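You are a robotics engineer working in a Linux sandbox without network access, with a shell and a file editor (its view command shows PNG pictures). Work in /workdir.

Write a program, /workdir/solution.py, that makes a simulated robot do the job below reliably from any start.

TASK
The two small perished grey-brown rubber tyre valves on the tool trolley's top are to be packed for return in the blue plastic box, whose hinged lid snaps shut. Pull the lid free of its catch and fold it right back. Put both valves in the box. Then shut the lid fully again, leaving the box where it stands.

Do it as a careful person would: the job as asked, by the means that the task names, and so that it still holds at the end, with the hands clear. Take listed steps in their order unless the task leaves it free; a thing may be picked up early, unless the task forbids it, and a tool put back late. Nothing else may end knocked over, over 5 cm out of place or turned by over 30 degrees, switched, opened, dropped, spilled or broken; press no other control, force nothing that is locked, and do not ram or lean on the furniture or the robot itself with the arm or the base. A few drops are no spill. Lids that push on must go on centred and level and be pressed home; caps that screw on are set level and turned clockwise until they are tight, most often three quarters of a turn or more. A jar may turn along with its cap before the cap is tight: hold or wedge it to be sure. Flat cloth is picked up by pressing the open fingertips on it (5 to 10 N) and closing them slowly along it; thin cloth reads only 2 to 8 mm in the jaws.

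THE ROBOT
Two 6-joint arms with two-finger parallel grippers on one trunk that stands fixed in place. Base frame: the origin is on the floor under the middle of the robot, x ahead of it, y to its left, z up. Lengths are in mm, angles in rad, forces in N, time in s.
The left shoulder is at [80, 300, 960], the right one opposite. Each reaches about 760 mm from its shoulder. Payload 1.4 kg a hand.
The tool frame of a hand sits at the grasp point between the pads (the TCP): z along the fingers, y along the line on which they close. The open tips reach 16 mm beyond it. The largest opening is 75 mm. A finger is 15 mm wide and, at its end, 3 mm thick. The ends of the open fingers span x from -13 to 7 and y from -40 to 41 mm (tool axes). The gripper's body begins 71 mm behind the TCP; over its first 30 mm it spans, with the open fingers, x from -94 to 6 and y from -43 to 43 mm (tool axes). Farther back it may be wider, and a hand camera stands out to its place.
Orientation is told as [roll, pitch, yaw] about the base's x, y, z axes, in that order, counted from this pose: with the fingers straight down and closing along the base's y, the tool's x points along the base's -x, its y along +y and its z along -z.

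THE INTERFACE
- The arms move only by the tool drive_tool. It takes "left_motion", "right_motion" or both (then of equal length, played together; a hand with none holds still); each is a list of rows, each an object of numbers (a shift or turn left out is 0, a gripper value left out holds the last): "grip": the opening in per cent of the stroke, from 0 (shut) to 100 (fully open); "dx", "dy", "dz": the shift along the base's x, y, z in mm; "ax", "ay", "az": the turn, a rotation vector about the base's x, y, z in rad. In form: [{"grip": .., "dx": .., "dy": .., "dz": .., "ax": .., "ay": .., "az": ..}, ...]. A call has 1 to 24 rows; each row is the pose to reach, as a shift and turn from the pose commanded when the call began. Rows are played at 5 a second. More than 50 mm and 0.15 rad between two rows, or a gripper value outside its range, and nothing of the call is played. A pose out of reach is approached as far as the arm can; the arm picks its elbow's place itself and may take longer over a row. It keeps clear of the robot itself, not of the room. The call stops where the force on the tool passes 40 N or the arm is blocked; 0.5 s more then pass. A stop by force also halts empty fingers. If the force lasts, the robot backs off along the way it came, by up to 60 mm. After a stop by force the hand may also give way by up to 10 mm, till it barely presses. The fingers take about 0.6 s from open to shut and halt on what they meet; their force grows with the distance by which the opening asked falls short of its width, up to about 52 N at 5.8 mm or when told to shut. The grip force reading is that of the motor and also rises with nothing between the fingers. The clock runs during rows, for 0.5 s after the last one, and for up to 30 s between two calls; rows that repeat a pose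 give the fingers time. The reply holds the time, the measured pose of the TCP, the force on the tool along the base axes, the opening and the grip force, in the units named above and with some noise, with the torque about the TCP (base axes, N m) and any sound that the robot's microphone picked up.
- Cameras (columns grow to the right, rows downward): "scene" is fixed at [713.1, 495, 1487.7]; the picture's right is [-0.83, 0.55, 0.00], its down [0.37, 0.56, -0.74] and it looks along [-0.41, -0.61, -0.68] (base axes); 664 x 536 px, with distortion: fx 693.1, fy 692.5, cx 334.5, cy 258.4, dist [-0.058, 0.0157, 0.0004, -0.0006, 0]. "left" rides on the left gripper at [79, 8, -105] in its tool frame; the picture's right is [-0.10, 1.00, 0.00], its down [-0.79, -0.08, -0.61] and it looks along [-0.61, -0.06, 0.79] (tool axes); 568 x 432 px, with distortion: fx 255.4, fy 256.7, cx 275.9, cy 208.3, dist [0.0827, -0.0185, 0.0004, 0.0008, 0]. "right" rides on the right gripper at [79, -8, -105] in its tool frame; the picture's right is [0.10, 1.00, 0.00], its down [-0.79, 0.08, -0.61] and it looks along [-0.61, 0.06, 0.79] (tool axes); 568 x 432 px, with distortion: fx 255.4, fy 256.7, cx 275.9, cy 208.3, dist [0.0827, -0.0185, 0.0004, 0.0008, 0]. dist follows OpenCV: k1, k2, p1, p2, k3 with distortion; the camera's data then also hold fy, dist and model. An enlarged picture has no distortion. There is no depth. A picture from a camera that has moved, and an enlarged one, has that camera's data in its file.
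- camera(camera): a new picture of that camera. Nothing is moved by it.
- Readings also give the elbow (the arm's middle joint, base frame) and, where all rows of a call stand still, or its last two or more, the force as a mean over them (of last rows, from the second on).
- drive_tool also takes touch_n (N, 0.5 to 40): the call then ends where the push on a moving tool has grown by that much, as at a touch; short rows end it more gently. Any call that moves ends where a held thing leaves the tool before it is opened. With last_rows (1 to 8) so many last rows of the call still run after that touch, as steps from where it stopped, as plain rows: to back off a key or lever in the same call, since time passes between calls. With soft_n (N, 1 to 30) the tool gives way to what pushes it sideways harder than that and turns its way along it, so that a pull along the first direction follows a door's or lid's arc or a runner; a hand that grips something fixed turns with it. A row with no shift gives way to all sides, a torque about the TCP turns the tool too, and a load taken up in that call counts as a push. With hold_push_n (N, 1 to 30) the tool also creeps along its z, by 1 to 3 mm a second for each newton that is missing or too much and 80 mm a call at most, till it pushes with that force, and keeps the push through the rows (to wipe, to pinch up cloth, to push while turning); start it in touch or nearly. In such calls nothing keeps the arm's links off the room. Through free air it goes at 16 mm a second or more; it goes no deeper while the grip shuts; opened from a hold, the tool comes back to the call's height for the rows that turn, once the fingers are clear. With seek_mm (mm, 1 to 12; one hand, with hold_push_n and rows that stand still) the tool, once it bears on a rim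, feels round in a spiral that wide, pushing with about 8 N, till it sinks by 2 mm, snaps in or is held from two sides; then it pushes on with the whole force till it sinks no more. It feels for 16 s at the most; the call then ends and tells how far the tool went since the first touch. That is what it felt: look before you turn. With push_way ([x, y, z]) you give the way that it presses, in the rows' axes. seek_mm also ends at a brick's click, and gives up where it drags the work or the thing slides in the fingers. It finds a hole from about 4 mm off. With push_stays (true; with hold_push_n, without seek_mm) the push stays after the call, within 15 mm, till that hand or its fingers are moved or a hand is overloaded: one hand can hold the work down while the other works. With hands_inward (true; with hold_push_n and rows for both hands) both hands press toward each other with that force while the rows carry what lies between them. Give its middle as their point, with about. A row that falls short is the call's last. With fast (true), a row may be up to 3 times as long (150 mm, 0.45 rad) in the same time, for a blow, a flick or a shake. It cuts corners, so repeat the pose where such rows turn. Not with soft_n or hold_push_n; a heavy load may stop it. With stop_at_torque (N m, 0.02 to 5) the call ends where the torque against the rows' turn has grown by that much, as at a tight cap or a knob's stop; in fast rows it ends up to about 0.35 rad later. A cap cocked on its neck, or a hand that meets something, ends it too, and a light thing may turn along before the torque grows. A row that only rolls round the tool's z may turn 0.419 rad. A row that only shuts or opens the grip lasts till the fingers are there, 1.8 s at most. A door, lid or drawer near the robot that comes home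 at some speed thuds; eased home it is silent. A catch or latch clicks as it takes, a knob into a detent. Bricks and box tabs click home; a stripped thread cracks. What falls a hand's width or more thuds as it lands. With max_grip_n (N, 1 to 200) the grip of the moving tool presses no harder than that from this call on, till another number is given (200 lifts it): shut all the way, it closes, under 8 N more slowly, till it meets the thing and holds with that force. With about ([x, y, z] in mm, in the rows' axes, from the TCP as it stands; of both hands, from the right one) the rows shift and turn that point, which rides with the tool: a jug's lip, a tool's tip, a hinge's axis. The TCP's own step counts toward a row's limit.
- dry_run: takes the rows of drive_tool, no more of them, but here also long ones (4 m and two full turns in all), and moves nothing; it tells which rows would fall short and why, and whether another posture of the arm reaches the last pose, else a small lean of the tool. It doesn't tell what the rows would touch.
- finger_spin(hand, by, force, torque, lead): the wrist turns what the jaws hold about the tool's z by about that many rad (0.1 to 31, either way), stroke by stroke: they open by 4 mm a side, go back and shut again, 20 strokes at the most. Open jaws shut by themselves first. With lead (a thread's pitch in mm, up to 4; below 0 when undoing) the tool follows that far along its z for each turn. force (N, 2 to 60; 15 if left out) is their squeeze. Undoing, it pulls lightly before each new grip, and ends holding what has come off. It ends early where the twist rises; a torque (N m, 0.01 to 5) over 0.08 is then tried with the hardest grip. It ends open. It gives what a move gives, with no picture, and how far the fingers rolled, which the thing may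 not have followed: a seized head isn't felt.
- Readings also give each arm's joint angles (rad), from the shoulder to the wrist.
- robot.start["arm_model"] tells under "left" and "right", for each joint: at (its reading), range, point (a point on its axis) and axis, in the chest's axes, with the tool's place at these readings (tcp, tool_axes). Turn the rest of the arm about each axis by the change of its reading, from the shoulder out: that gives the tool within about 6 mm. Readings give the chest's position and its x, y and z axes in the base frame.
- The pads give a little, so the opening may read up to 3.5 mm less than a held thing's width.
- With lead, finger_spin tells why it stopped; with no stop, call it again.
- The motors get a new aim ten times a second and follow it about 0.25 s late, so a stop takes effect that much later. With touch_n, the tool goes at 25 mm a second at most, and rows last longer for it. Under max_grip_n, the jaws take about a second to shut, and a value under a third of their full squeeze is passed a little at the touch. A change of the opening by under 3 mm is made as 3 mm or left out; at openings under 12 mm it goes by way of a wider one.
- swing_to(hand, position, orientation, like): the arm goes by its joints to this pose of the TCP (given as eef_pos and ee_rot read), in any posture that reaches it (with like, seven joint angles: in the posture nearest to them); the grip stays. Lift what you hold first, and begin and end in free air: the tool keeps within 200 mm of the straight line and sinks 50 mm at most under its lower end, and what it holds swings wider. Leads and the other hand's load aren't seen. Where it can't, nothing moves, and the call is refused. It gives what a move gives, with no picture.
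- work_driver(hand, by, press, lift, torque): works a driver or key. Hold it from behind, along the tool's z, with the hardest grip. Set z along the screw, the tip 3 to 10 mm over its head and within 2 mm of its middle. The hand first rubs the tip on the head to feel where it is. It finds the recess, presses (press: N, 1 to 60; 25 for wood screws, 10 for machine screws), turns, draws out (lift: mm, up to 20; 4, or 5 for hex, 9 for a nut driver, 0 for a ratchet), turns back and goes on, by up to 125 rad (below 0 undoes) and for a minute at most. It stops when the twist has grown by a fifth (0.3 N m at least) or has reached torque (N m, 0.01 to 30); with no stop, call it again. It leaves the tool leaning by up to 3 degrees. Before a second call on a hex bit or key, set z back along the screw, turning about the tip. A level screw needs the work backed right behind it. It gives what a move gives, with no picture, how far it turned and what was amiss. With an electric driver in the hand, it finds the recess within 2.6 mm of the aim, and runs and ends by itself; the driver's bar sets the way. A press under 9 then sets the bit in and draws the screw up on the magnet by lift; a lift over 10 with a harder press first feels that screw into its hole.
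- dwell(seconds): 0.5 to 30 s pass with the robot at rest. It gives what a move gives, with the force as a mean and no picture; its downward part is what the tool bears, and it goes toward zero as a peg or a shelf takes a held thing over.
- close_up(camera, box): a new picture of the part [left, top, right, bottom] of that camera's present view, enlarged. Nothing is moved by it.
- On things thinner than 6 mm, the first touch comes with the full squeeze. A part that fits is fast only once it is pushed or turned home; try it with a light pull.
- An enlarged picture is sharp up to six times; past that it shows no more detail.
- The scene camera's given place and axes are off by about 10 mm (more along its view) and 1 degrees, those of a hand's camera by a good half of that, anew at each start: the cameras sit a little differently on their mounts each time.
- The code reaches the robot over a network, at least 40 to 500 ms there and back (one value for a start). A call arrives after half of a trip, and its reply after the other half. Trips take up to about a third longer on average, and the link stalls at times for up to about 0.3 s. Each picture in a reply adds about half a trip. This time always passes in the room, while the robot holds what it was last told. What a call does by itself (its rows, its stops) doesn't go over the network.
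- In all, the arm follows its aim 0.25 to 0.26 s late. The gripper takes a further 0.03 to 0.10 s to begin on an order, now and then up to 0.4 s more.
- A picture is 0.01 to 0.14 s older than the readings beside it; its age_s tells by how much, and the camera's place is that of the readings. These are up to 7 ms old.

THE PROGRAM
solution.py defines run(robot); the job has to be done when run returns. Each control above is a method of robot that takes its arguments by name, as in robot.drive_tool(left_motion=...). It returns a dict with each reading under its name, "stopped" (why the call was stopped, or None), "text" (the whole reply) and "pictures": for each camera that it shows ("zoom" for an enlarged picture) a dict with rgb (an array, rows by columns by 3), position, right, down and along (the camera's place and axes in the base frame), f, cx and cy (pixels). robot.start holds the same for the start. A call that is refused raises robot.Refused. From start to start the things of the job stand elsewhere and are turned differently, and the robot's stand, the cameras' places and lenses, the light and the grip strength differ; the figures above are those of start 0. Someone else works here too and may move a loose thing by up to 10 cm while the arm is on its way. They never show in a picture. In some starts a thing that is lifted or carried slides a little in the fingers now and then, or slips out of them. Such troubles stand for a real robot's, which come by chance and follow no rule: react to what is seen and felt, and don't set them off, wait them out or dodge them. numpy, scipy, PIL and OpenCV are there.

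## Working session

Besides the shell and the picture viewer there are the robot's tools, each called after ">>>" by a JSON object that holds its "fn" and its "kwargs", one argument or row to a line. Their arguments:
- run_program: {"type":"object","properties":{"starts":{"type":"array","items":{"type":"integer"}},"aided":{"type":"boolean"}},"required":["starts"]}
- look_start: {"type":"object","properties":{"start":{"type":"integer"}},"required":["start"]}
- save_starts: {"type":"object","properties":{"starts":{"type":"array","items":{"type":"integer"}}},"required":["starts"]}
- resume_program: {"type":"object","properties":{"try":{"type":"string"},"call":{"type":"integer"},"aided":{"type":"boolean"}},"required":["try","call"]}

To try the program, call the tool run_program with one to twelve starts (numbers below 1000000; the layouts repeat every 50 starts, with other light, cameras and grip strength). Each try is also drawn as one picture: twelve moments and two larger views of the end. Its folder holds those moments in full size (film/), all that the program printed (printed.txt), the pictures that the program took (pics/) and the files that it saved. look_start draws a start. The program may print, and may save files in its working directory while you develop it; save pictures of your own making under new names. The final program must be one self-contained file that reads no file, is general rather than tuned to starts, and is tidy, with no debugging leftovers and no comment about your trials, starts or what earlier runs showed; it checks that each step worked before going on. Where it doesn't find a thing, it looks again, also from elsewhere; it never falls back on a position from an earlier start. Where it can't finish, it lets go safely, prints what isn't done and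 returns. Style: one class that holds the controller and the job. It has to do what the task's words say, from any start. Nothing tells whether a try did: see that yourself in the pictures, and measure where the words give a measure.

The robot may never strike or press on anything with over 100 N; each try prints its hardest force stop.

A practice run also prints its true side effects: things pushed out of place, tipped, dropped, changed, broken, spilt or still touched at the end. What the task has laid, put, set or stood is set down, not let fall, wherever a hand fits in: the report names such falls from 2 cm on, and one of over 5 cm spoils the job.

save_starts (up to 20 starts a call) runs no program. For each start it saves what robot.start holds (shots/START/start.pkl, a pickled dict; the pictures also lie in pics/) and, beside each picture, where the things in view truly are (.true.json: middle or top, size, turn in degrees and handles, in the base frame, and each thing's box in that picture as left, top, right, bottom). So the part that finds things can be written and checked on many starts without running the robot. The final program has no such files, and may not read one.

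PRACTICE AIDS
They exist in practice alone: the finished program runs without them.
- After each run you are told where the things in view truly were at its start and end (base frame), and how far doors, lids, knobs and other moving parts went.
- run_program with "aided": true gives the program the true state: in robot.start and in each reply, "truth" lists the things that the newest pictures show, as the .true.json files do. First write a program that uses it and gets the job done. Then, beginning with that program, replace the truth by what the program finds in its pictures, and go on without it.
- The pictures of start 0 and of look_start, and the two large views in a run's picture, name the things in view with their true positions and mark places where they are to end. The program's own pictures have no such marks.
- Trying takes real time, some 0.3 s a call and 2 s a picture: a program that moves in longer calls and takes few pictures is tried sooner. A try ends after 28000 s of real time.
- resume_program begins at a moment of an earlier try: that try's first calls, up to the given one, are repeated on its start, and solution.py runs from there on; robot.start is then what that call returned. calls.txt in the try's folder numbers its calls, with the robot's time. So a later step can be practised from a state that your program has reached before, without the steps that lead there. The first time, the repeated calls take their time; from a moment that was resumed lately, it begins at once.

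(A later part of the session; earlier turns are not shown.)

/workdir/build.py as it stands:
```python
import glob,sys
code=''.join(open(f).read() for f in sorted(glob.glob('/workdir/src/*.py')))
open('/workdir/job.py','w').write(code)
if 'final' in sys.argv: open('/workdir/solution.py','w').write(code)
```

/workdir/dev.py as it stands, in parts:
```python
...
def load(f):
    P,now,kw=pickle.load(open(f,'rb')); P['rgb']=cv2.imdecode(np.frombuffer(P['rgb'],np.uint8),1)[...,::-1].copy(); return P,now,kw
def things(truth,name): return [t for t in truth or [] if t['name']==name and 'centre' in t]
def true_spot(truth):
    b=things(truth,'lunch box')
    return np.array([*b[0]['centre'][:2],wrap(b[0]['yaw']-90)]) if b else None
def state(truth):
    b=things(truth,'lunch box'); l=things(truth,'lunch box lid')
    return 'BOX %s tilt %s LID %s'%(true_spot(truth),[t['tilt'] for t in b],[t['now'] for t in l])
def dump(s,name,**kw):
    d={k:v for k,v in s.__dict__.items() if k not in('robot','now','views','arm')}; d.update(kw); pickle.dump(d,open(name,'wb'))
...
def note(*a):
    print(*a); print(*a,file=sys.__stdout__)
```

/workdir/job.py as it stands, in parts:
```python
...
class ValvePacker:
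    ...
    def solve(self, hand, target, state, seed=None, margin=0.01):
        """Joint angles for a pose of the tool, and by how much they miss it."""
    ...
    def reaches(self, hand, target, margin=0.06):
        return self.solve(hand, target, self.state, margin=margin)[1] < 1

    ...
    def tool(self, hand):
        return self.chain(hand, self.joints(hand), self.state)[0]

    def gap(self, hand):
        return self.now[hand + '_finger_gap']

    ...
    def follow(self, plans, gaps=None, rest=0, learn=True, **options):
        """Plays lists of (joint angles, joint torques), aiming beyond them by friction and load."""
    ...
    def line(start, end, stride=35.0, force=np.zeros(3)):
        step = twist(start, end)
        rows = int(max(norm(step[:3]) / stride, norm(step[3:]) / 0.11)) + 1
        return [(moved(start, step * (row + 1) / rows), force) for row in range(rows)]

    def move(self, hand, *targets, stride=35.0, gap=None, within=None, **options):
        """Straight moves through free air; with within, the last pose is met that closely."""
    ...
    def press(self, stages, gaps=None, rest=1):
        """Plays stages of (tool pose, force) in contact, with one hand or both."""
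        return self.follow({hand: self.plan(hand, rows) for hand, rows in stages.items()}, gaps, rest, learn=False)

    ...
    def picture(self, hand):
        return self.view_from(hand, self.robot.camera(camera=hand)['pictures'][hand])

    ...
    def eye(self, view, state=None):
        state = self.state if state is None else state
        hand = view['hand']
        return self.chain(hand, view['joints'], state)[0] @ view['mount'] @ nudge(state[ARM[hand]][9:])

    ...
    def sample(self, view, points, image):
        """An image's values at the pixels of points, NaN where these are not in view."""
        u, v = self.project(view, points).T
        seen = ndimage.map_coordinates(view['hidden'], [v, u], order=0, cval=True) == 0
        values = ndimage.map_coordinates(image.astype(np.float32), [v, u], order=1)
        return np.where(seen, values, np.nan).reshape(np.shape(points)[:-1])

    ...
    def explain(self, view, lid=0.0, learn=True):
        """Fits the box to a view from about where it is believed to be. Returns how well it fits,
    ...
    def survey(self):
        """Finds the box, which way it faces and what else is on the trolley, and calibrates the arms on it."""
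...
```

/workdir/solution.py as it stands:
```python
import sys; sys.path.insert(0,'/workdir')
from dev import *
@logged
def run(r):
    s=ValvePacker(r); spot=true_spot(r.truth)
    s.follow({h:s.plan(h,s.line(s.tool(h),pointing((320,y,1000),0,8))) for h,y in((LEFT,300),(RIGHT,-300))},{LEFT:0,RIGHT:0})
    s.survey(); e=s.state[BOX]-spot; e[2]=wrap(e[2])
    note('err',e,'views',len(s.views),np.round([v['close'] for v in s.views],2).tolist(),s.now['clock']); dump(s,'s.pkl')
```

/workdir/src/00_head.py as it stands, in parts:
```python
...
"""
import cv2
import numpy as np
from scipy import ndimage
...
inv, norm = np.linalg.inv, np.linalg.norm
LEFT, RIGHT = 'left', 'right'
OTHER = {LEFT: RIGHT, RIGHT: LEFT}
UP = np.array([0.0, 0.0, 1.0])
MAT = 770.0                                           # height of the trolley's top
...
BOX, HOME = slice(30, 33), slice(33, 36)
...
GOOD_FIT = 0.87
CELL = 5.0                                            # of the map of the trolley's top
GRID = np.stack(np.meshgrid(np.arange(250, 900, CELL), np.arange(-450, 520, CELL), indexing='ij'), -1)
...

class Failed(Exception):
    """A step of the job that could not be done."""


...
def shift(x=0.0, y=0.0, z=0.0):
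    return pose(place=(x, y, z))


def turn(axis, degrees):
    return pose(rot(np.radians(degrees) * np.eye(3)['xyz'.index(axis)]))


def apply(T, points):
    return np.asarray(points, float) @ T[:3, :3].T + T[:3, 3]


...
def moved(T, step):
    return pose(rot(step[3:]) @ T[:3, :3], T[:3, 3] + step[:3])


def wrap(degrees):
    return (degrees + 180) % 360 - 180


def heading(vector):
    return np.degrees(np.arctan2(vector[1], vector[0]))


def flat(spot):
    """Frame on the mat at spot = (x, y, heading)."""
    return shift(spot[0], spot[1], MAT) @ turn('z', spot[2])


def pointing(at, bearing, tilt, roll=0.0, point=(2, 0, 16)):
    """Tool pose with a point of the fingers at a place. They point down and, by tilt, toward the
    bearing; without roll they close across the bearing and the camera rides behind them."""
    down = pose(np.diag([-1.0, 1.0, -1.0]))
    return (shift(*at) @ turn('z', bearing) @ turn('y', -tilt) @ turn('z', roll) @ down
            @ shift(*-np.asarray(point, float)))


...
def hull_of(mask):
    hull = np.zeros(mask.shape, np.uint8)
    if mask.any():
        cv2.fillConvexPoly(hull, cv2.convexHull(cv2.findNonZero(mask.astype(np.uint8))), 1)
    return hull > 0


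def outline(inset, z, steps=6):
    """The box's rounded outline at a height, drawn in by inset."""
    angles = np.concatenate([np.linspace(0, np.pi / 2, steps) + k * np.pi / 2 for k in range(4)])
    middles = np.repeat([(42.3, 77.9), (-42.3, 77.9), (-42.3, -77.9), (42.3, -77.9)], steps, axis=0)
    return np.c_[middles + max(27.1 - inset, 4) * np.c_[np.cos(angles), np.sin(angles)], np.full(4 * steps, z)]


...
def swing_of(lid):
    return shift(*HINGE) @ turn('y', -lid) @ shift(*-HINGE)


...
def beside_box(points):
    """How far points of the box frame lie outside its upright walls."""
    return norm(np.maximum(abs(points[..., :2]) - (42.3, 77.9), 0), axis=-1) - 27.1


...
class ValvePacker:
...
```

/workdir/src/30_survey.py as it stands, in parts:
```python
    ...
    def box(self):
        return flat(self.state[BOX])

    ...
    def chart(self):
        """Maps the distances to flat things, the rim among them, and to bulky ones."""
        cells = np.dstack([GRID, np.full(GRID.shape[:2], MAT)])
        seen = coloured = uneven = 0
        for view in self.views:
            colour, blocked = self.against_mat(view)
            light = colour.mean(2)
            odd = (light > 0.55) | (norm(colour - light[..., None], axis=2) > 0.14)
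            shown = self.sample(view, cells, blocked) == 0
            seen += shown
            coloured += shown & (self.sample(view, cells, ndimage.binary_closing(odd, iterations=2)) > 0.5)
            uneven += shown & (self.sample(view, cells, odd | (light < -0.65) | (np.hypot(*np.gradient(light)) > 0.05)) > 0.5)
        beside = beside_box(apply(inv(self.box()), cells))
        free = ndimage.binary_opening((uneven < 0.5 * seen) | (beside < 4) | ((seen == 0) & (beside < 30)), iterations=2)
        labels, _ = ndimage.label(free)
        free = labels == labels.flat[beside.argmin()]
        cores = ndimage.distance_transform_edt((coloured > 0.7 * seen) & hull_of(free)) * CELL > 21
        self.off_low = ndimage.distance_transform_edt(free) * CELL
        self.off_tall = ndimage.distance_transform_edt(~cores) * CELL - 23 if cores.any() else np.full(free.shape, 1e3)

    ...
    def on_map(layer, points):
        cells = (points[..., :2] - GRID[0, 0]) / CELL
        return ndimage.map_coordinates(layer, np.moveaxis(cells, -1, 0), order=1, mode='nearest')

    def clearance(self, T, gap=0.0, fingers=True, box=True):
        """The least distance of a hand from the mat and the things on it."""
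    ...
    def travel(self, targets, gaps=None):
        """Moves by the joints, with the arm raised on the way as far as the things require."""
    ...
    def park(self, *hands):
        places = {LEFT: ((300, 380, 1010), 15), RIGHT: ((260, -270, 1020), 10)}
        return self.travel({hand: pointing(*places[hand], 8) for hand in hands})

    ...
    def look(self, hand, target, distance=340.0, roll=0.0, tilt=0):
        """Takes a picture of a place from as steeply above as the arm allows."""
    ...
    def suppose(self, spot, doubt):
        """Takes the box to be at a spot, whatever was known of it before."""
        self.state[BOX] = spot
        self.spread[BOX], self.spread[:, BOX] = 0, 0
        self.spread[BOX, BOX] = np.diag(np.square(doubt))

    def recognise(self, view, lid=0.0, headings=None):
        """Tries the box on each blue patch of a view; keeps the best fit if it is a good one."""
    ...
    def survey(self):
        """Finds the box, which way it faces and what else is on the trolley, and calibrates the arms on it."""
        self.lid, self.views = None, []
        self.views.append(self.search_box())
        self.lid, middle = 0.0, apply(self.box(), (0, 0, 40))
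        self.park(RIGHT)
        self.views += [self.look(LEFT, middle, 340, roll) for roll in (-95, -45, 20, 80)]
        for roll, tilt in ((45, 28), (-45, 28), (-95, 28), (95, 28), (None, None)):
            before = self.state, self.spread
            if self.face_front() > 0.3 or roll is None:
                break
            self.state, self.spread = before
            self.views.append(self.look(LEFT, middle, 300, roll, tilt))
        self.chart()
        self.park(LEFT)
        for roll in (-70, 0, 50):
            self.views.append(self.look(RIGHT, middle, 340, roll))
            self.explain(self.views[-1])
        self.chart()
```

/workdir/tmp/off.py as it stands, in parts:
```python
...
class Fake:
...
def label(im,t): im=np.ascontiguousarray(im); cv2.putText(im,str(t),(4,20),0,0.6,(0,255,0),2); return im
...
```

View /workdir/tmp/m.png

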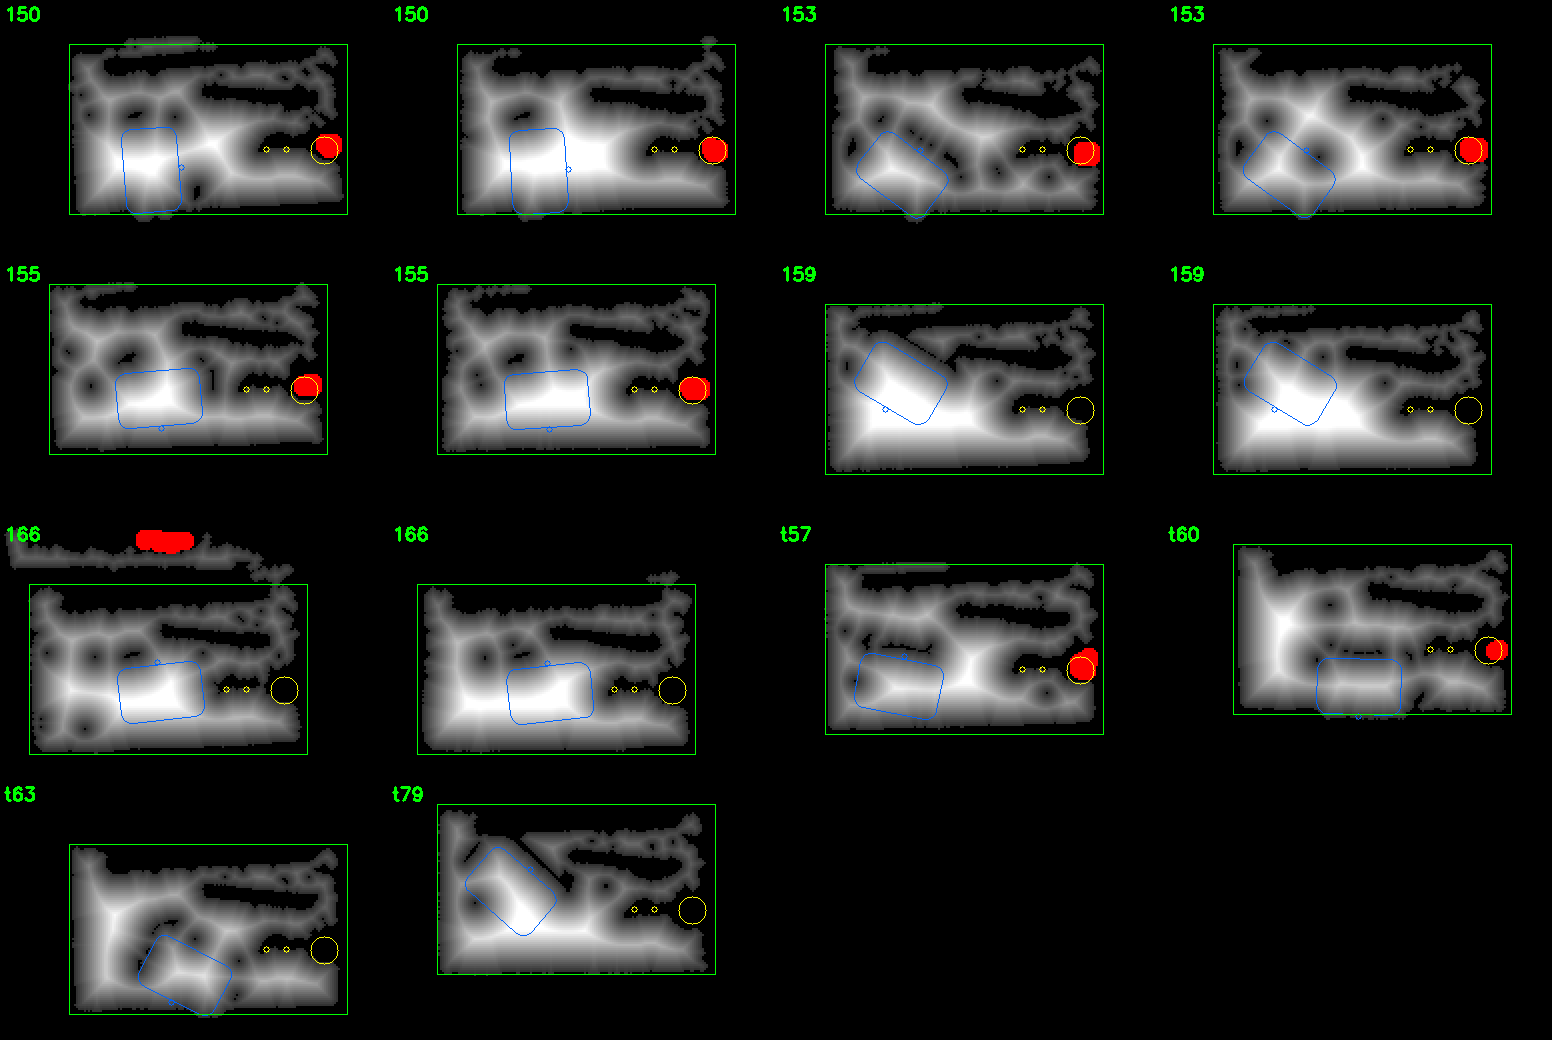

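```bash
cd /workdir && python - <<'E'
p='src/30_survey.py'; t=open(p).read()
a=t.index("            shown = self.sample(view, cells, blocked) == 0"); b=t.index("        self.off_low = ndimage")
t=t[:a]+'''            rough = odd | (light < -0.65) | (np.hypot(*np.gradient(light)) > 0.05)
            weight = (self.sample(view, cells, blocked) == 0) / norm(cells - self.eye(view)[:3, 3], axis=2) ** 4
            seen += weight
            coloured += weight * (self.sample(view, cells, ndimage.binary_closing(odd, iterations=2)) > 0.5)
            uneven += weight * (self.sample(view, cells, rough) > 0.5)
        beside = beside_box(apply(inv(self.box()), cells))
        labels, _ = ndimage.label((uneven >= 0.5 * seen) & (beside > 4) & ((seen > 0) | (beside > 70)))
        labels, _ = ndimage.label(ndimage.binary_opening((np.bincount(labels.ravel()) < 10)[labels] | (labels == 0), iterations=2))
        free = labels == labels.flat[beside.argmin()]
        inside = ndimage.binary_dilation(hull_of(ndimage.binary_opening(free, iterations=5)), iterations=7)
        cores = ndimage.distance_transform_edt((coloured > 0.65 * seen) & inside) * CELL > 21
'''+t[b:]
t=t.replace('''        self.chart()
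        self.park(LEFT)
''','''        self.views += [self.look(LEFT, (480, -130, MAT), 450, roll) for roll in (0, -60)]
        self.chart()
        self.park(LEFT)
''')
open(p,'w').write(t)
E
cat > src/40_carry.py <<'E'
    # ------------------------------------------------------------------ sliding the box

    def least_tilt(self, hand, place):
        """How far the fingers have to point outward for their tips to reach a place."""
        foot = self.arm[hand]['points'][0]
        key = int(norm(place[:2] - foot[:2]) // 10 + 1) * 10, int(place[2] // 20 + 1) * 20
        if key not in self.tilts:
            at = (foot[0] + key[0], foot[1], key[1])
            self.tilts[key] = next((tilt for tilt in range(-24, 90, 3) if all(
                self.reaches(hand, pointing(at, 0, tilt, roll)) for roll in (0, 90))), 120)
        return self.tilts[key]

    def within_reach(self, hand, T, point=(2, 0, 16)):
        """The pose, tipped outward about a point of the fingers as far as the arm needs it."""
        place = apply(T, point)
        outward = turn('z', heading(place - self.arm[hand]['points'][0]))
        direction = outward[:3, :3].T @ T[:3, 2]
        lack = self.least_tilt(hand, place) + 4 - np.degrees(np.arctan2(direction[0], -direction[2]))
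        return shift(*place) @ outward @ turn('y', -max(lack, 0)) @ inv(outward) @ shift(*-place) @ T

    def prong(self, hand, spot, side, away=0.0, up=0.0):
        """Pose of a hand whose shut fingers touch the middle of a wall of the box: the left hand
        the wall that side names, the right hand the one opposite. Also tells the wall's normal."""
        wall = flat(spot) @ turn('z', side + (180 if hand == RIGHT else 0))
        place, normal = apply(wall, ((107 if side % 180 else 73) + away, 0, 48 + up)), wall[:3, 0]
        T = self.within_reach(hand, pointing(place, heading(normal) + 180, 20, 90 if hand == LEFT else -90))
        slope = np.radians(20) + np.arcsin(T[:3, 2] @ normal)
        return shift(*normal * 20 * np.tan(max(slope, 0))) @ T, normal

    def can_squeeze(self, spot, side):
        for hand in self.arm:
            (T, normal), hover = self.prong(hand, spot, side), self.prong(hand, spot, side, 22, 45)[0]
            if T[:3, 2] @ normal > 0.2 or self.clearance(T, box=False) < 15:
                return False
            if not (self.reaches(hand, T, 0.04) and self.reaches(hand, hover, 0.02)):
                return False
        return True

    def box_room(self, spot):
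        """How far the box would be from the things and the rim."""
        return self.on_map(self.off_low, apply(flat(spot), outline(0, 0) * 0.8)).min() - 18

    @staticmethod
    def way(start, end):
        steps = int(max(norm(end[:2] - start[:2]) / 14, abs(end[2] - start[2]) / 6)) + 1
        return list(np.linspace(start, end, steps + 1)[1:])

    def stroke(self, route):
        """The pair of walls by which the box can be slid farthest along a route, and that part of it."""
        options = []
        for side in (0, 90, 180, 270):
            usable = list(itertools.takewhile(lambda spot: self.can_squeeze(spot, side), route))
            options.append((len(usable), -abs(wrap(route[len(usable) // 2][2] + side - 80)), side, usable))
        return max(options, key=lambda option: option[:2])[2:]

    def slide(self, side, route):
        """Takes the box between the fingertips of both hands and slides it along a route."""
        def stage(hand, spot, force=0.0, away=0.0, up=0.0):
            T, normal = self.prong(hand, spot, side, away, up)
            return T, -force * normal

        self.travel({hand: stage(hand, route[0], 0, 22, 60)[0] for hand in self.arm}, {LEFT: 0, RIGHT: 0})
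        before = self.state[BOX].copy()
        if not self.glance(LEFT, RIGHT):
            self.locate()
        if norm(self.state[BOX][:2] - before[:2]) > 12 or abs(wrap(self.state[BOX][2] - before[2])) > 8:
            return
        self.touched = True
        rows = {hand: [stage(hand, route[0], 0, *at) for at in ((22, 30), (22, 0), (14, 0), (7, 0))]
                + [stage(hand, route[0], force) for force in (0, 1.5, 3, SQUEEZE)]
                + [stage(hand, spot, SQUEEZE) for spot in route + route[-1:] * 2]
                + [stage(hand, route[-1], force) for force in (3, 1.5, 0)]
                + [stage(hand, route[-1], 0, *at) for at in ((10, 0), (22, 0), (22, 30), (22, 60))] for hand in self.arm}
        self.press(rows)
        self.suppose(route[-1], (12, 12, 8))
        self.locate()

    def bring(self, goal, pivot, tolerance):
        """Slides the box to a spot, turning it where pivot says that there is room for that."""
        for _ in range(9):
            spot = self.state[BOX]
            left_to_turn = wrap(goal[2] - spot[2])
            if norm(goal[:2] - spot[:2]) < tolerance and abs(left_to_turn) < tolerance / 2:
                return True
            corners = [spot, np.r_[goal[:2], spot[2] + left_to_turn]]
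            if abs(left_to_turn) > 15:
                corners[1:1] = np.r_[pivot, spot[2]], np.r_[pivot, spot[2] + left_to_turn]
            route = [spot] + [step for a, b in zip(corners, corners[1:]) for step in self.way(a, b)]
            side, usable = self.stroke(route)
            if len(usable) < 2:
                break
            self.slide(side, usable)
        return False

E
python - <<'E'
p='/workdir/src/00_head.py'; t=open(p).read()
t=t.replace("import cv2\n","import itertools\n\nimport cv2\n").replace("\n\nclass Failed","SQUEEZE = 4.5                                         # with which the box is held while it slides\n\n\nclass Failed",1)
open(p,'w').write(t)
E
python build.py
cat > tmp/c1.py <<'E'
from off import *
s=ValvePacker(Fake(0)); t=time.time()
print([(r,s.least_tilt(LEFT,np.array([80+r,300,818.]))) for r in range(300,760,50)],time.time()-t)
for y in(30,100,170,240,290):
    row=[]
    for x in(400,450,500,550,600,640):
        o=[]
        for k in(0,90):
            ok=[a for a in range(-10,200,5) if s.can_squeeze(np.array([x,y,a-k]),k)]
            o.append('%d..%d%s'%(ok[0],ok[-1],'' if len(ok)==(ok[-1]-ok[0])//5+1 else '!') if ok else '-')
        row.append('%-19s'%'|'.join(o))
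    print(y,*row)
print(time.time()-t)
E
cd tmp; python c1.py
```

```text
[(300, -24), (350, -15), (400, -6), (450, 3), (500, 12), (550, 24), (600, 36), (650, 45), (700, 60), (750, 120)] 1.0079872608184814
30 20..165|25..160     20..165|20..165     15..165|25..160     25..155|30..150     35..150|40..145     35..145|40..130    
100 25..170|30..170     25..170|25..165     20..165|25..160     30..155|35..155     40..150|40..135     40..125!|45..115   
170 30..175|35..170     25..170|30..165     25..165|25..160     30..155!|40..145    40..115|45..115     45..95|50..105     
240 35..175|35..170     30..170|30..155     30..145|30..140     40..115|45..115     45..95|50..100      50..80|55..90      
290 35..170!|40..160    35..135|35..135     30..115|35..125     40..95|45..105      50..80|55..90       55..65|60..75      
27.939362287521362
```

```bash
cd /workdir && python - <<'E'
p='src/40_carry.py'; t=open(p).read()
a=t.index("    def prong("); b=t.index("    def box_room(")
t=t[:a]+'''    def prong(self, hand, spot, hold, away=0.0, up=0.0):
        """Pose of a hand whose shut fingers touch a wall of the box, and the wall's normal. A hold
        names the left hand's wall by its heading, and how far off their middles the walls are touched."""
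        side, along = hold
        sign, frame = 1 if hand == LEFT else -1, flat(spot) @ turn('z', side)
        depth, length = (107, 32) if side % 180 else (73, 62)
        place, normal = apply(frame, (sign * (depth + away), along * length, 48 + up)), sign * frame[:3, 0]
        T = self.within_reach(hand, pointing(place, heading(normal) + 180, 20, sign * 90))
        slope = np.radians(20) + np.arcsin(T[:3, 2] @ normal)
        return shift(*normal * 20 * np.tan(max(slope, 0))) @ T, normal

    def can_squeeze(self, spot, hold):
        for hand in self.arm:
            (T, normal), hover = self.prong(hand, spot, hold), self.prong(hand, spot, hold, 22, 45)[0]
            if T[:3, 2] @ normal > 0.25 or self.clearance(T, box=False) < 10:
                return False
            if not (self.reaches(hand, T, 0.04) and self.reaches(hand, hover, 0.02)):
                return False
        return True

'''+t[b:]
a=t.index("    def stroke("); b=t.index("        def stage(")
t=t[:a]+'''    def stroke(self, route):
        """The hold by which the box can be slid farthest along a route, and that part of the route."""
        options = []
        for hold in itertools.product((0, 90, 180, 270), (0, 1)):
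            usable = list(itertools.takewhile(lambda spot: self.can_squeeze(spot, hold), route))
            askew = abs(wrap(route[len(usable) // 2][2] + hold[0] - 85))
            options.append((len(usable) * (1 - 0.4 * hold[1]), -askew, hold, usable))
        return max(options, key=lambda option: option[:2])[2:]

    def slide(self, hold, route):
        """Takes the box between the fingertips of both hands and slides it along a route."""
'''+t[b:]
t=t.replace("self.prong(hand, spot, side, away, up)","self.prong(hand, spot, hold, away, up)").replace("side, usable = self.stroke","hold, usable = self.stroke").replace("self.slide(side, usable)","self.slide(hold, usable)")
open(p,'w').write(t)
E
python build.py
cat > tmp/c1.py <<'E'
from off import *
s=ValvePacker(Fake(0))
for y in(100,170,240,290):
    row=[]
    for x in(500,550,600,640):
        o=[]
        for k in(0,90):
            ok=[a for a in range(15,160,5) if any(s.can_squeeze(np.array([x,y,a-k]),(k,al)) for al in(0,1))]
            o.append('%d..%d%s'%(ok[0],ok[-1],'' if len(ok)==(ok[-1]-ok[0])//5+1 else '!') if ok else '-')
        row.append('%-19s'%'|'.join(o))
    print(y,*row)
for a in(100,110,120,130):
  for k in(0,90):
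    spot=np.array([620,210,a-k]); 
    T,n=s.prong(RIGHT,spot,(k,1)); H=s.prong(RIGHT,spot,(k,1),22,45)[0]
    print(a,k,'lean',round(T[:3,2]@n,2),'tilt',round(np.degrees(np.arccos(-T[2,2]))),'clear',round(s.clearance(T,box=False)),s.solve(RIGHT,T,s.state,margin=.04),round(s.solve(RIGHT,H,s.state,margin=.02)[1]))
E
cd tmp; python c1.py
```

```text
100 20..155|20..155     25..155|30..155     30..155|35..150     35..150|40..135    
170 25..155|25..155     25..155|30..155     35..155|40..140     40..140|45..120    
240 30..155|30..155     30..155|40..140     40..135|45..115     45..110|55..105    
290 30..155|30..140     30..140|45..120     45..115|50..105     50..95|60..90      
100 0 lean -0.62 tilt 51 clear 44 (array([0.6, 1.2, 0.7, 0.3, 1.2, 0.5]), np.float64(0.0031967593826166)) 0
100 90 lean -0.59 tilt 51 clear 44 (array([0.5, 1.3, 0.5, 0.5, 1.2, 0.4]), np.float64(0.004247642343379897)) 0
110 0 lean -0.53 tilt 52 clear 41 (array([0.5, 1.3, 0.6, 0.4, 1.1, 0.3]), np.float64(0.0023107275701628113)) 0
110 90 lean -0.52 tilt 57 clear 24 (array([0.5, 1.3, 0.6, 0.3, 1.1, 0.2]), np.float64(0.0011669538605512206)) 0
120 0 lean -0.43 tilt 55 clear 29 (array([0.5, 1.3, 0.6, 0.4, 1.1, 0.1]), np.float64(0.001968548016420122)) 0
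120 90 lean -0.4 tilt 63 clear 7 (array([0.5, 1.3, 0.7, 0.1, 1.1, 0. ]), np.float64(0.0011045446123489886)) 0
130 0 lean -0.29 tilt 57 clear 21 (array([ 0.5,  1.3,  0.6,  0.3,  1.1, -0.1]), np.float64(0.0020680878885538673)) 0
130 90 lean -0.25 tilt 66 clear 2 (array([ 0.5,  1.4,  0.5,  0.1,  1.1, -0.2]), np.float64(0.0017331977729920633)) 0
```

```bash
cd /workdir && grep -n "peg\|P0" runs/028_start25/solution.py | head; python - <<'E'
p='src/30_survey.py'; t=open(p).read()
t+='''    def glance(self, *hands):
        """Takes pictures from where the hands are; tells whether they pin the box down."""
        fits = [self.explain(self.picture(hand), self.lid) > GOOD_FIT for hand in hands]
        return any(fits) and np.diag(self.spread)[BOX].max() < 6 ** 2

    def locate(self):
        """Finds the box again after it may have moved."""
        for hand, roll in ((LEFT, 0), (LEFT, -70), (RIGHT, 0), (LEFT, 60)):
            self.park(OTHER[hand])
            view = self.look(hand, apply(self.box(), (0, 0, 40)), 380, roll)
            if self.explain(view, self.lid) > GOOD_FIT or self.recognise(view, self.lid, [self.state[BOX][2]]):
                return
        raise Failed('the box is no longer to be seen')

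    def note_home(self):
        """Keeps the box's spot as it is before the first touch, with what it owes to the arms' errors."""
        if not self.touched:
            self.touched, self.state[HOME] = True, self.state[BOX]
            self.spread[HOME] = self.spread[BOX]
            self.spread[:, HOME] = self.spread[:, BOX]

'''
open(p,'w').write(t)
p='src/40_carry.py'; t=open(p).read()
t=t.replace("        self.touched = True\n","        self.note_home()\n")
t=t.replace('''        before = self.state[BOX].copy()
        if not self.glance(LEFT, RIGHT):
            self.locate()
        if norm(self.state[BOX][:2] - before[:2]) > 12 or abs(wrap(self.state[BOX][2] - before[2])) > 8:
            return
''','''        if not self.glance(LEFT, RIGHT):
            self.locate()
            self.travel({hand: stage(hand, route[0], 0, 22, 60)[0] for hand in self.arm})
        if not near(self.state[BOX], route[0], 14):
            return
''')
t=t.replace('''(12, 12, 8))
        self.locate()
''','''(12, 12, 8))
        if not self.glance(LEFT, RIGHT):
            self.locate()
''')
t=t.replace('''            spot = self.state[BOX]
''','''            spot = self.state[BOX].copy()
''')
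t=t.replace("if norm(goal[:2] - spot[:2]) < tolerance and abs(left_to_turn) < tolerance / 2:","if near(spot, goal, tolerance):")
t=t.replace('''        steps = int(max(norm(end[:2] - start[:2]) / 14, abs(end[2] - start[2]) / 6)) + 1
''','''        steps = int(np.ceil(max(norm(end[:2] - start[:2]) / 14, abs(end[2] - start[2]) / 6)))
''')
open(p,'w').write(t)
p='src/00_head.py'; t=open(p).read()
t=t.replace('''def pointing(''','''def near(spot, other, distance):
    return norm(spot[:2] - other[:2]) < distance and abs(wrap(spot[2] - other[2])) < distance / 2


def pointing(''')
open(p,'w').write(t)
E
cat > src/50_lid.py <<'E'
    # ------------------------------------------------------------------ the lid

    def peg(self, spot, x=-77.0, z=0.0):
        """Pose of the left hand that stands on the mat behind the box as a stop for it."""
        return pointing(apply(flat(spot), (x, 0, z)), spot[2], 9, 180, (7, 0, 16))

    def pry(self, spot, x, z, tilt, gap=0.0):
        """Pose of the right hand that points at the box's front, by the tip of its lower finger."""
        return pointing(apply(flat(spot), (x, 0, z)), spot[2] + 180, tilt, -90, (2, -gap / 2, 16))

    def under_lid(self, spot, angle):
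        """Pose of the right hand on whose shut fingers the lid rests at an angle."""
        depth = min(41 + 25 * np.tan(np.radians(angle - 25)), 69)
        place = apply(flat(spot) @ swing_of(angle), (44, -np.clip(angle - 20, 0, 40), depth))
        return pointing(place, spot[2] + 180 - np.clip(angle - 20, 0, 40) / 2, 84, -90)

    def behind_lid(self, spot, angle):
        """Pose of the left hand whose shut fingers touch the lid's outside at an angle."""
        place = apply(flat(spot) @ swing_of(angle), (36, 0, 77))
        return self.within_reach(LEFT, pointing(place, spot[2], 38, 90))

    def can_work(self, spot, margin):
        """Whether both hands can get at a box that stands at this spot."""
        tips = apply(flat(spot), [(-77, -25, 0), (-77, 25, 0)])
        poses = [(LEFT, self.peg(spot, -95, 60)), (LEFT, self.behind_lid(spot, 115)), (RIGHT, self.under_lid(spot, 82)),
                 (RIGHT, self.pry(spot, 100, 30, 68)), (RIGHT, self.pry(spot, 45, 66, 86))]
        return self.on_map(self.off_low, tips).min() > 12 and all(
            self.clearance(T, fingers=False, box=False) > 0 and self.reaches(hand, T, margin) for hand, T in poses)

    def work_spot(self):
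        """The nearest spot at which the box has room to be turned and the hands can open it."""
        now, places = self.state[BOX], GRID[::2, ::2].reshape(-1, 2)
        room = self.on_map(self.off_low, places)
        costs = norm(places - now[:2], axis=1) + 8 * np.maximum(128 - room, 0)
        for index in np.argsort(np.where(room > 80, costs, np.inf))[:min(400, (room > 80).sum())]:
            for facing in (-108, -116, -124):
                if self.can_work(np.r_[places[index], facing], 0.12):
                    return np.r_[places[index], facing]
        raise Failed('there is no room to open the box')

    def present_box(self):
        """Turns the box's tab toward the right hand, unless it is within reach as it stands."""
        for _ in range(3):
            if abs(wrap(self.state[BOX][2] + 111)) < 17 and self.can_work(self.state[BOX], 0.04):
                return
            spot = self.work_spot()
            self.bring(spot, spot[:2], 14)
        raise Failed('the box could not be turned within reach of the hands')

E
python build.py
cat > tmp/c2.py <<'E'
from off import *
def synth(n):
    s=ValvePacker(Fake(n)); allT=[t for f in glob.glob(f'/workdir/shots/{n}/pics/*.true.json') for t in json.load(open(f))['things']]
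    v=sorted({tuple(t['centre'][:2]) for t in things(allT,'perished snap-in valve')}); xt,yt=v[-1][0]+50,v[-1][1]+145; R=GRID-(xt,yt)
    free=(abs(R)<(205,340)).all(2)&(R[...,0]<148)&~((abs(R[...,0]-70)<35)&(R[...,1]<15))
    for p in v: free&=norm(GRID-p,axis=2)>30
    s.off_tall=norm(R-(-53,-290),axis=2)-38; s.off_low=ndimage.distance_transform_edt(free&(s.off_tall>0))*CELL; s.lid=0.
    s.state[BOX]=true_spot(allT); return s
def plan(s,goal,pivot):
    out=[]
    def slide(hold,route): out.append('%d%s:%d'%(hold[0],'+'*hold[1],len(route))); s.state[BOX]=route[-1]
    s.slide=slide; ok=s.bring(goal,pivot,10); return ok,out
if __name__=='__main__':
  for n in range(30):
    s=synth(n); t=time.time(); home=s.state[BOX].copy(); stay=abs(wrap(home[2]+111))<17 and s.can_work(home,.04); w=s.work_spot(); t=time.time()-t
    print(n,home,'stay' if stay else '',w,round(float(s.on_map(s.off_low,w[None])[0])),'%.1fs'%t,plan(s,w,w[:2]),plan(s,home,w[:2]))
E
cd tmp; time python c2.py
```

```text
0 [470. 139. -88.]  [ 500.  140. -108.] 135 0.1s (True, ['180:8']) (True, ['180:8'])
1 [ 454.   84. -153.]  [ 500.  100. -108.] 135 0.5s (True, ['270:13']) (True, ['270:13'])
2 [491. 165.  71.]  [ 490.  160. -108.] 170 0.1s (True, ['90:25', '180:8']) (True, ['180:17', '90:16'])
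3 [459. 206. -37.]  [ 500.  210. -108.] 135 0.1s (True, ['180:16']) (True, ['180:16'])
4 [470. 191.  65.]  [ 500.  190. -108.] 135 0.1s (True, ['90:25', '180:9']) (True, ['180:17', '90:17'])
5 [ 543.  117. -177.]  [ 510.  120. -108.] 95 9.0s (True, ['270:16']) (True, ['270:16'])
6 [517. 154.  61.]  [ 510.  150. -108.] 145 0.5s (True, ['90:24', '180:8']) (True, ['180:17', '90:15'])
7 [475. 206. -12.]  [ 500.  210. -108.] 135 0.1s (True, ['180:19']) (True, ['180:19'])
8 [472. 192.  38.]  [ 500.  190. -108.] 135 0.1s (True, ['90:21', '180:9']) (True, ['180:17', '90:13'])
9 [585. 200. 148.]  [ 510.  190. -108.] 145 3.3s (True, ['270:24', '180:2']) (True, ['270+:25'])
10 [477.  30. 179.]  [ 510.   30. -108.] 95 6.9s (True, ['270:16', '180:2']) (True, ['180:11', '270:7'])
11 [610. 172. -98.]  [ 510.  170. -108.] 95 9.7s (True, ['180:9']) (True, ['180:9'])
12 [563. 186. -35.]  [ 510.  190. -108.] 95 8.8s (True, ['180+:18']) (True, ['180:17', '90:2'])
13 [403.  54. 152.]  [ 450.  100. -108.] 135 0.6s (True, ['270:23']) (True, ['270:23'])
14 [484. 193. -26.]  [ 500.  190. -108.] 135 0.1s (True, ['180:17']) (True, ['180:17'])
15 [470. 234.  81.]  [ 500.  230. -108.] 135 0.1s (True, ['0:16', '270:15', '180:4']) (True, ['270+:23', '0:11'])
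16 [460. 110.   5.]  [ 450.  180. -124.] 133 0.5s (True, ['90:18', '180:12']) (True, ['180:21', '90:7'])
17 [498.  49.  22.]  [ 500.  100. -108.] 135 0.7s (True, ['90:20', '180:8']) (True, ['180:17', '90:11'])
18 [468. 127. 109.]  [ 500.  130. -108.] 135 0.1s (True, ['0:14', '270:15']) (True, ['270:24', '0:4'])
19 [444.  74. 163.]  [ 490.   90. -116.] 125 0.2s (True, ['270:19']) (True, ['270:19'])
20 [515.  19.   8.]  [ 510.   30. -108.] 95 7.3s (True, ['90:15', '180:8']) (True, ['180:17', '90:6'])
21 [504. 229. -90.]  [ 500.  230. -108.] 135 0.1s (True, ['180:5']) (True, ['180:5'])
22 [ 479.  278. -135.]  [ 480.  280. -108.] 155 0.1s (True, ['180:7']) (True, ['180:7'])
23 [520. 241.  34.]  [ 500.  230. -108.] 135 1.1s (True, ['90:19', '180:9']) (True, ['180:14', '90:14'])
24 [ 527.  235. -100.]  [ 500.  230. -108.] 139 1.2s (True, ['180:3']) (True, ['180:3'])
25 [ 461.  170. -110.] stay [ 460.  170. -108.] 145 0.2s (True, []) (True, [])
26 [444. 197. 158.]  [ 450.  200. -108.] 135 0.1s (True, ['270:18']) (True, ['270:18'])
27 [608. 145. 179.]  [ 510.  140. -108.] 95 10.6s (True, ['270:22']) (True, ['270:22'])
28 [525. 117. -85.]  [ 510.  130. -108.] 135 0.8s (True, ['180:7']) (True, ['180:7'])
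29 [623. 205. -42.]  [ 510.  190. -108.] 95 10.8s (True, ['90:13', '180:9']) (True, ['180:15', '90:7'])
real	4m35.825s
user	4m35.867s
sys	0m0.064s
```

```bash
cd /workdir && python - <<'E'
p='src/50_lid.py'; t=open(p).read()
a=t.index("    def peg("); b=t.index("    def pry(")
t=t[:a]+'''    def peg(self, spot, x=-72.0, z=0.0):
        """Pose of the left hand that stands on the mat behind the box as a stop for it."""
        T = self.within_reach(LEFT, pointing(apply(flat(spot), (x, 0, z)), spot[2], 9, 180, (7, 0, 16)), (7, 0, 16))
        return shift(z=abs(T[2, 1]) * (PEG_GAP / 2 + 3)) @ T

'''+t[b:]
t=t.replace("[(LEFT, self.peg(spot, -95, 60)), (LEFT","[(LEFT, self.peg(spot)), (LEFT")
t=t.replace("> 12 and all(","> 12 and abs(poses[0][1][2, 1]) < 0.4 - margin and all(")
t+='''    def stand_peg(self):
        """Puts the left fingertips on the mat behind the box and the right ones before its front."""
        for _ in range(3):
            spot = self.state[BOX].copy()
            self.travel({LEFT: self.peg(spot, -95, 60), RIGHT: self.pry(spot, 115, 65, 60)}, {LEFT: PEG_GAP, RIGHT: 0})
            if not self.glance(LEFT, RIGHT):
                self.locate()
            elif near(self.state[BOX], spot, 14):
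                break
        self.note_home()
        spot = self.state[BOX].copy()
        self.move(RIGHT, self.pry(spot, 86, 28, 68), within=2)
        self.move(LEFT, self.peg(spot, -76, 12), stride=20, within=2)
        self.press({LEFT: [(self.peg(spot, z=-2), -force * UP) for force in np.linspace(0, PEG_LOAD, 6)]})
        return spot, self.tool(LEFT)

    def lean(self, spot, peg, z, tilt, push, gap=0.0, lift=1.0, x=None):
        """Pushes the box against the peg with the right hand's lower fingertip at a height."""
        front = flat(spot)[:3, 0]
        if x is None:
            x = apply(inv(flat(spot)) @ self.tool(RIGHT), (2, -self.gap(RIGHT) / 2, 16))[0]
        return self.press({RIGHT: [(self.pry(spot, x, z, tilt, gap), lift * UP - push * front)],
                           LEFT: [(peg, 0.4 * push * front - PEG_LOAD * UP)]}, {RIGHT: gap}, rest=2)

'''
open(p,'w').write(t)
p='src/00_head.py'; t=open(p).read()
t=t.replace("\n\nclass Failed","PEG_GAP, PEG_LOAD = 44.0, 24.0                        # of the fingers that stand behind the box as a stop\n\n\nclass Failed",1)
open(p,'w').write(t)
E
python build.py
cat >> dev.py <<'E'
def trace(s,r,*names):
    """logs entry and exit of methods with the true state"""
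    import functools
    for nm in names:
        def wrapf(f,nm=nm):
            def g(*a,**k):
                out=f(*a,**k); ts=true_spot(r.truth); e=None if ts is None else s.state[BOX]-ts
                if e is not None: e[2]=wrap(e[2])
                ar=[np.round(x,1).tolist() if isinstance(x,(np.ndarray,float)) and np.size(x)<4 else x if isinstance(x,(int,str,tuple)) else '.' for x in a]
                print('[%d t%d] %s%s -> %s | est err %s sd %s | %s'%(r.n,s.now['clock'],nm,ar,np.round(out,2) if isinstance(out,(bool,float,np.bool_)) or (isinstance(out,np.ndarray) and out.size<4) else '',e,np.sqrt(np.diag(s.spread)[BOX]),state(r.truth))); return out
            return g
        setattr(s,nm,wrapf(getattr(s,nm)))
def hands(s,spot):
    B=inv(flat(spot)); R=B@s.tool(RIGHT); L=B@s.tool(LEFT); n=s.now
    return 'R tip %s th %.0f gap %.1f gf %.1f F %s | L tip %s F %s'%(apply(R,(2,-s.gap(RIGHT)/2,16)),np.degrees(np.arccos(-R[2,2])),s.gap(RIGHT),n['right_gripper_force'],B[:3,:3]@n['right_wrist_force'],apply(L,(7,0,16)),B[:3,:3]@n['left_wrist_force'])
def restore(s,name):
    d=pickle.load(open(name,'rb')); s.__dict__.update(d); return d
def maker(r):
    if 'arm_model' not in r.start: r.start=dict(r.start,arm_model=pickle.load(open('/workdir/shots/0/start.pkl','rb'))['arm_model'])
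    return ValvePacker(r)
E
cat > solution.py <<'E'
import sys; sys.path.insert(0,'/workdir')
from dev import *
@logged
def run(r):
    s=ValvePacker(r); trace(s,r,'survey','slide','glance','locate','work_spot','present_box','stand_peg')
    s.follow({h:s.plan(h,s.line(s.tool(h),pointing((320,y,1000),0,8))) for h,y in((LEFT,300),(RIGHT,-300))},{LEFT:0,RIGHT:0})
    s.survey(); dump(s,'s0.pkl',call=r.n); s.present_box(); dump(s,'s1.pkl',call=r.n)
    spot,peg=s.stand_peg(); dump(s,'s2.pkl',call=r.n,spot=spot,pegT=peg)
    def L(*a,**k): s.lean(spot,peg,*a,**k); print(r.n,a,hands(s,spot),state(r.truth))
    s.press({RIGHT:[(s.pry(spot,x,27,69),np.zeros(3)) for x in np.arange(80,53,-4)]})
    for H in(3,6,8): L(27,69,H,lift=0)
    for k in (1,2,3,4): L(27+7.5*k,69+4.25*k,8,lift=1.5)
    r.camera(camera='right'); print(state(r.truth))
    for H,g in((8,0),(8,8),(12,8),(12,13),(16,13),(16,18),(21,18),(21,23),(26,23),(26,28)):
        L(60,87,H,g); r.camera(camera='right'); print('    ',state(r.truth))
        if things(r.truth,'lunch box lid')[0]['now']>1: note('open at',H,g); break
E
```

```text
(no output)
```

>>> {"fn": "run_program", "kwargs": {
  "starts": [57],
  "aided": true
}}

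```text
start 57: the program ran to its end; ended at 47 s after 24 calls; force stops 0; side effects: none; picture: runs/040_start57/film.png
truly, at the start (base frame, mm): lunch box lid middle [478.0, 205.0, 837.0], turned to -0.0 degrees (shut 0.0, open 105.0); perished snap-in valve middle [523.0, -100.0, 779.0], turned -133.0 degrees; perished snap-in valve middle [523.0, -149.0, 779.0], turned -172.0 degrees; leak finder bottle middle [520.0, -245.0, 865.0], turned -110.0 degrees; lunch box middle [475.0, 206.0, 791.0], turned 78.0 degrees; fire hose nozzle middle [670.0, -465.0, 975.0], turned -90.0 degrees; paste brush middle [643.0, -73.0, 778.0], turned -98.0 degrees; sockets drawer middle [488.0, 45.0, 676.0], slid to 0.0 (shut 0.0, open 349.0); spanners drawer middle [488.0, 45.0, 601.0], slid to 0.0 (shut 0.0, open 349.0); long tyre lever middle [740.0, 45.0, 777.0], turned -88.0 degrees
truly, at the end (base frame, mm): lunch box lid middle [478.0, 205.0, 837.0], turned to -0.0 degrees (shut 0.0, open 105.0); perished snap-in valve middle [523.0, -100.0, 779.0], turned -133.0 degrees; perished snap-in valve middle [523.0, -149.0, 779.0], turned -172.0 degrees; lunch box middle [475.0, 206.0, 791.0], turned 78.0 degrees; sockets drawer middle [488.0, 45.0, 676.0], slid to 0.0 (shut 0.0, open 349.0); paste brush middle [643.0, -73.0, 778.0], turned -98.0 degrees; leak finder bottle middle [520.0, -245.0, 865.0], turned -110.0 degrees; long tyre lever middle [740.0, 45.0, 777.0], turned -88.0 degrees; spanners drawer middle [488.0, 45.0, 601.0], slid to 0.0 (shut 0.0, open 349.0)
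truly, parts that move: lunch box lid turns from 0 (shut) to 105 (open) degrees: -0 at the start, -0 to -0 on the way, -0 at the end; sockets drawer slides from 0 (shut) to 349 (open) mm: 0 at the start, 0 to 0 on the way, 0 at the end; spanners drawer slides from 0 (shut) to 349 (open) mm: 0 at the start, 0 to 0 on the way, 0 at the end
EXC AttributeError("Can't get local object 'trace.<locals>.wrapf.<locals>.g'") dump 32
```

```bash
cd /workdir && cut -c1-220 runs/040_start57/log.txt
```

```text
[24 t46] survey[] ->  | est err [4.4 4.7 1.5] sd [4.  3.9 1. ] | BOX [475. 206. -12.] tilt [0] LID [-0.0]
Traceback (most recent call last):
  File "/workdir/dev.py", line 44, in run
    try: f(Spy(robot))
         ~^^^^^^^^^^^^
  File "solution.py", line 7, in run
    s.survey(); dump(s,'s0.pkl',call=r.n); s.present_box(); dump(s,'s1.pkl',call=r.n)
                ~~~~^^^^^^^^^^^^^^^^^^^^^
  File "/workdir/dev.py", line 32, in dump
    d={k:v for k,v in s.__dict__.items() if k not in('robot','now','views','arm')}; d.update(kw); pickle.dump(d,open(name,'wb'))
                                                                                                  ~~~~~~~~~~~^^^^^^^^^^^^^^^^^^^
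AttributeError: Can't get local object 'trace.<locals>.wrapf.<locals>.g'
```

```bash
cd /workdir && sed -i "s/if k not in('robot','now','views','arm')}/if k not in('robot','now','views','arm') and not callable(v)}/" dev.py
```

```text
(no output)
```

>>> {"fn": "run_program", "kwargs": {
  "starts": [57],
  "aided": true
}}

```text
start 57: the program ran to its end; ended at 61 s after 27 calls; force stops 0; side effects: none; picture: runs/041_start57/film.png
truly, at the start (base frame, mm): lunch box lid middle [478.0, 205.0, 837.0], turned to -0.0 degrees (shut 0.0, open 105.0); perished snap-in valve middle [523.0, -100.0, 779.0], turned -133.0 degrees; perished snap-in valve middle [523.0, -149.0, 779.0], turned -172.0 degrees; leak finder bottle middle [520.0, -245.0, 865.0], turned -110.0 degrees; lunch box middle [475.0, 206.0, 791.0], turned 78.0 degrees; fire hose nozzle middle [670.0, -465.0, 975.0], turned -90.0 degrees; paste brush middle [643.0, -73.0, 778.0], turned -98.0 degrees; sockets drawer middle [488.0, 45.0, 676.0], slid to 0.0 (shut 0.0, open 349.0); spanners drawer middle [488.0, 45.0, 601.0], slid to 0.0 (shut 0.0, open 349.0); long tyre lever middle [740.0, 45.0, 777.0], turned -88.0 degrees
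truly, at the end (base frame, mm): lunch box lid middle [478.0, 205.0, 837.0], turned to -0.0 degrees (shut 0.0, open 105.0); perished snap-in valve middle [523.0, -100.0, 779.0], turned -133.0 degrees; perished snap-in valve middle [523.0, -149.0, 779.0], turned -172.0 degrees; lunch box middle [475.0, 206.0, 791.0], turned 78.0 degrees; sockets drawer middle [488.0, 45.0, 676.0], slid to 0.0 (shut 0.0, open 349.0); paste brush middle [643.0, -73.0, 778.0], turned -98.0 degrees; spanners drawer middle [488.0, 45.0, 601.0], slid to 0.0 (shut 0.0, open 349.0); long tyre lever middle [740.0, 45.0, 777.0], turned -88.0 degrees; leak finder bottle middle [520.0, -245.0, 865.0], turned -110.0 degrees; valves drawer middle [481.0, 45.0, 510.0], slid to 0.0 (shut 0.0, open 349.0); fitting trolley middle [573.0, 45.0, 395.0], turned -90.0 degrees
truly, parts that move: lunch box lid turns from 0 (shut) to 105 (open) degrees: -0 at the start, -0 to -0 on the way, -0 at the end; sockets drawer slides from 0 (shut) to 349 (open) mm: 0 at the start, 0 to 0 on the way, 0 at the end; spanners drawer slides from 0 (shut) to 349 (open) mm: 0 at the start, 0 to 0 on the way, 0 at the end; valves drawer slides from 0 (shut) to 349 (open) mm: 0 at the start, 0 to 0 on the way, 0 at the end; found parts drawer slides from 0 (shut) to 120 (open) mm: 0 at the start, 0 to 0 on the way, 0 at the end
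EXC UFuncTypeError(<ufunc 'multiply'>, 'same_kind', dtype('float64'), dtype('bool'), 2) _wrapit 46
```

```bash
cd /workdir && cut -c1-220 runs/041_start57/log.txt
```

```text
[24 t46] survey[] ->  | est err [5.  4.3 0.9] sd [4.  3.9 1. ] | BOX [475. 206. -12.] tilt [0] LID [-0.0]
[24 t46] work_spot[] -> [ 510.  210. -108.] | est err [5.  4.3 0.9] sd [4.  3.9 1. ] | BOX [475. 206. -12.] tilt [0] LID [-0.0]
Traceback (most recent call last):
numpy._core._exceptions._UFuncOutputCastingError: Cannot cast ufunc 'multiply' output from dtype('float64') to dtype('bool') with casting rule 'same_kind'

During handling of the above exception, another exception occurred:

Traceback (most recent call last):
  File "/workdir/dev.py", line 44, in run
    try: f(Spy(robot))
         ~^^^^^^^^^^^^
  File "solution.py", line 7, in run
    s.survey(); dump(s,'s0.pkl',call=r.n); s.present_box(); dump(s,'s1.pkl',call=r.n)
                                           ~~~~~~~~~~~~~^^
  File "/workdir/dev.py", line 56, in g
    out=f(*a,**k); ts=true_spot(r.truth); e=None if ts is None else s.state[BOX]-ts
  File "/workdir/job.py", line 824, in present_box
    self.bring(spot, spot[:2], 14)
    ~~~~~~~~~~^^^^^^^^^^^^^^^^^^^^
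  File "/workdir/job.py", line 774, in bring
    self.slide(hold, usable)
    ~~~~~~~~~~^^^^^^^^^^^^^^
  File "/workdir/dev.py", line 56, in g
    out=f(*a,**k); ts=true_spot(r.truth); e=None if ts is None else s.state[BOX]-ts
  File "/workdir/job.py", line 744, in slide
    if not self.glance(LEFT, RIGHT):
           ~~~~~~~~~~~^^^^^^^^^^^^^
  File "/workdir/dev.py", line 59, in g
    print('[%d t%d] %s%s -> %s | est err %s sd %s | %s'%(r.n,s.now['clock'],nm,ar,np.round(out,2) if isinstance(out,(bool,float,np.bool_)) or (isinstance(out,np.ndarray) and out.size<4) else '',e,np.sqrt(np.diag(s.spread
                                                                                  ~~~~~~~~^^^^^^^
numpy._core._exceptions._UFuncOutputCastingError: Cannot cast ufunc 'multiply' output from dtype('float64') to dtype('bool') with casting rule 'same_kind'
```

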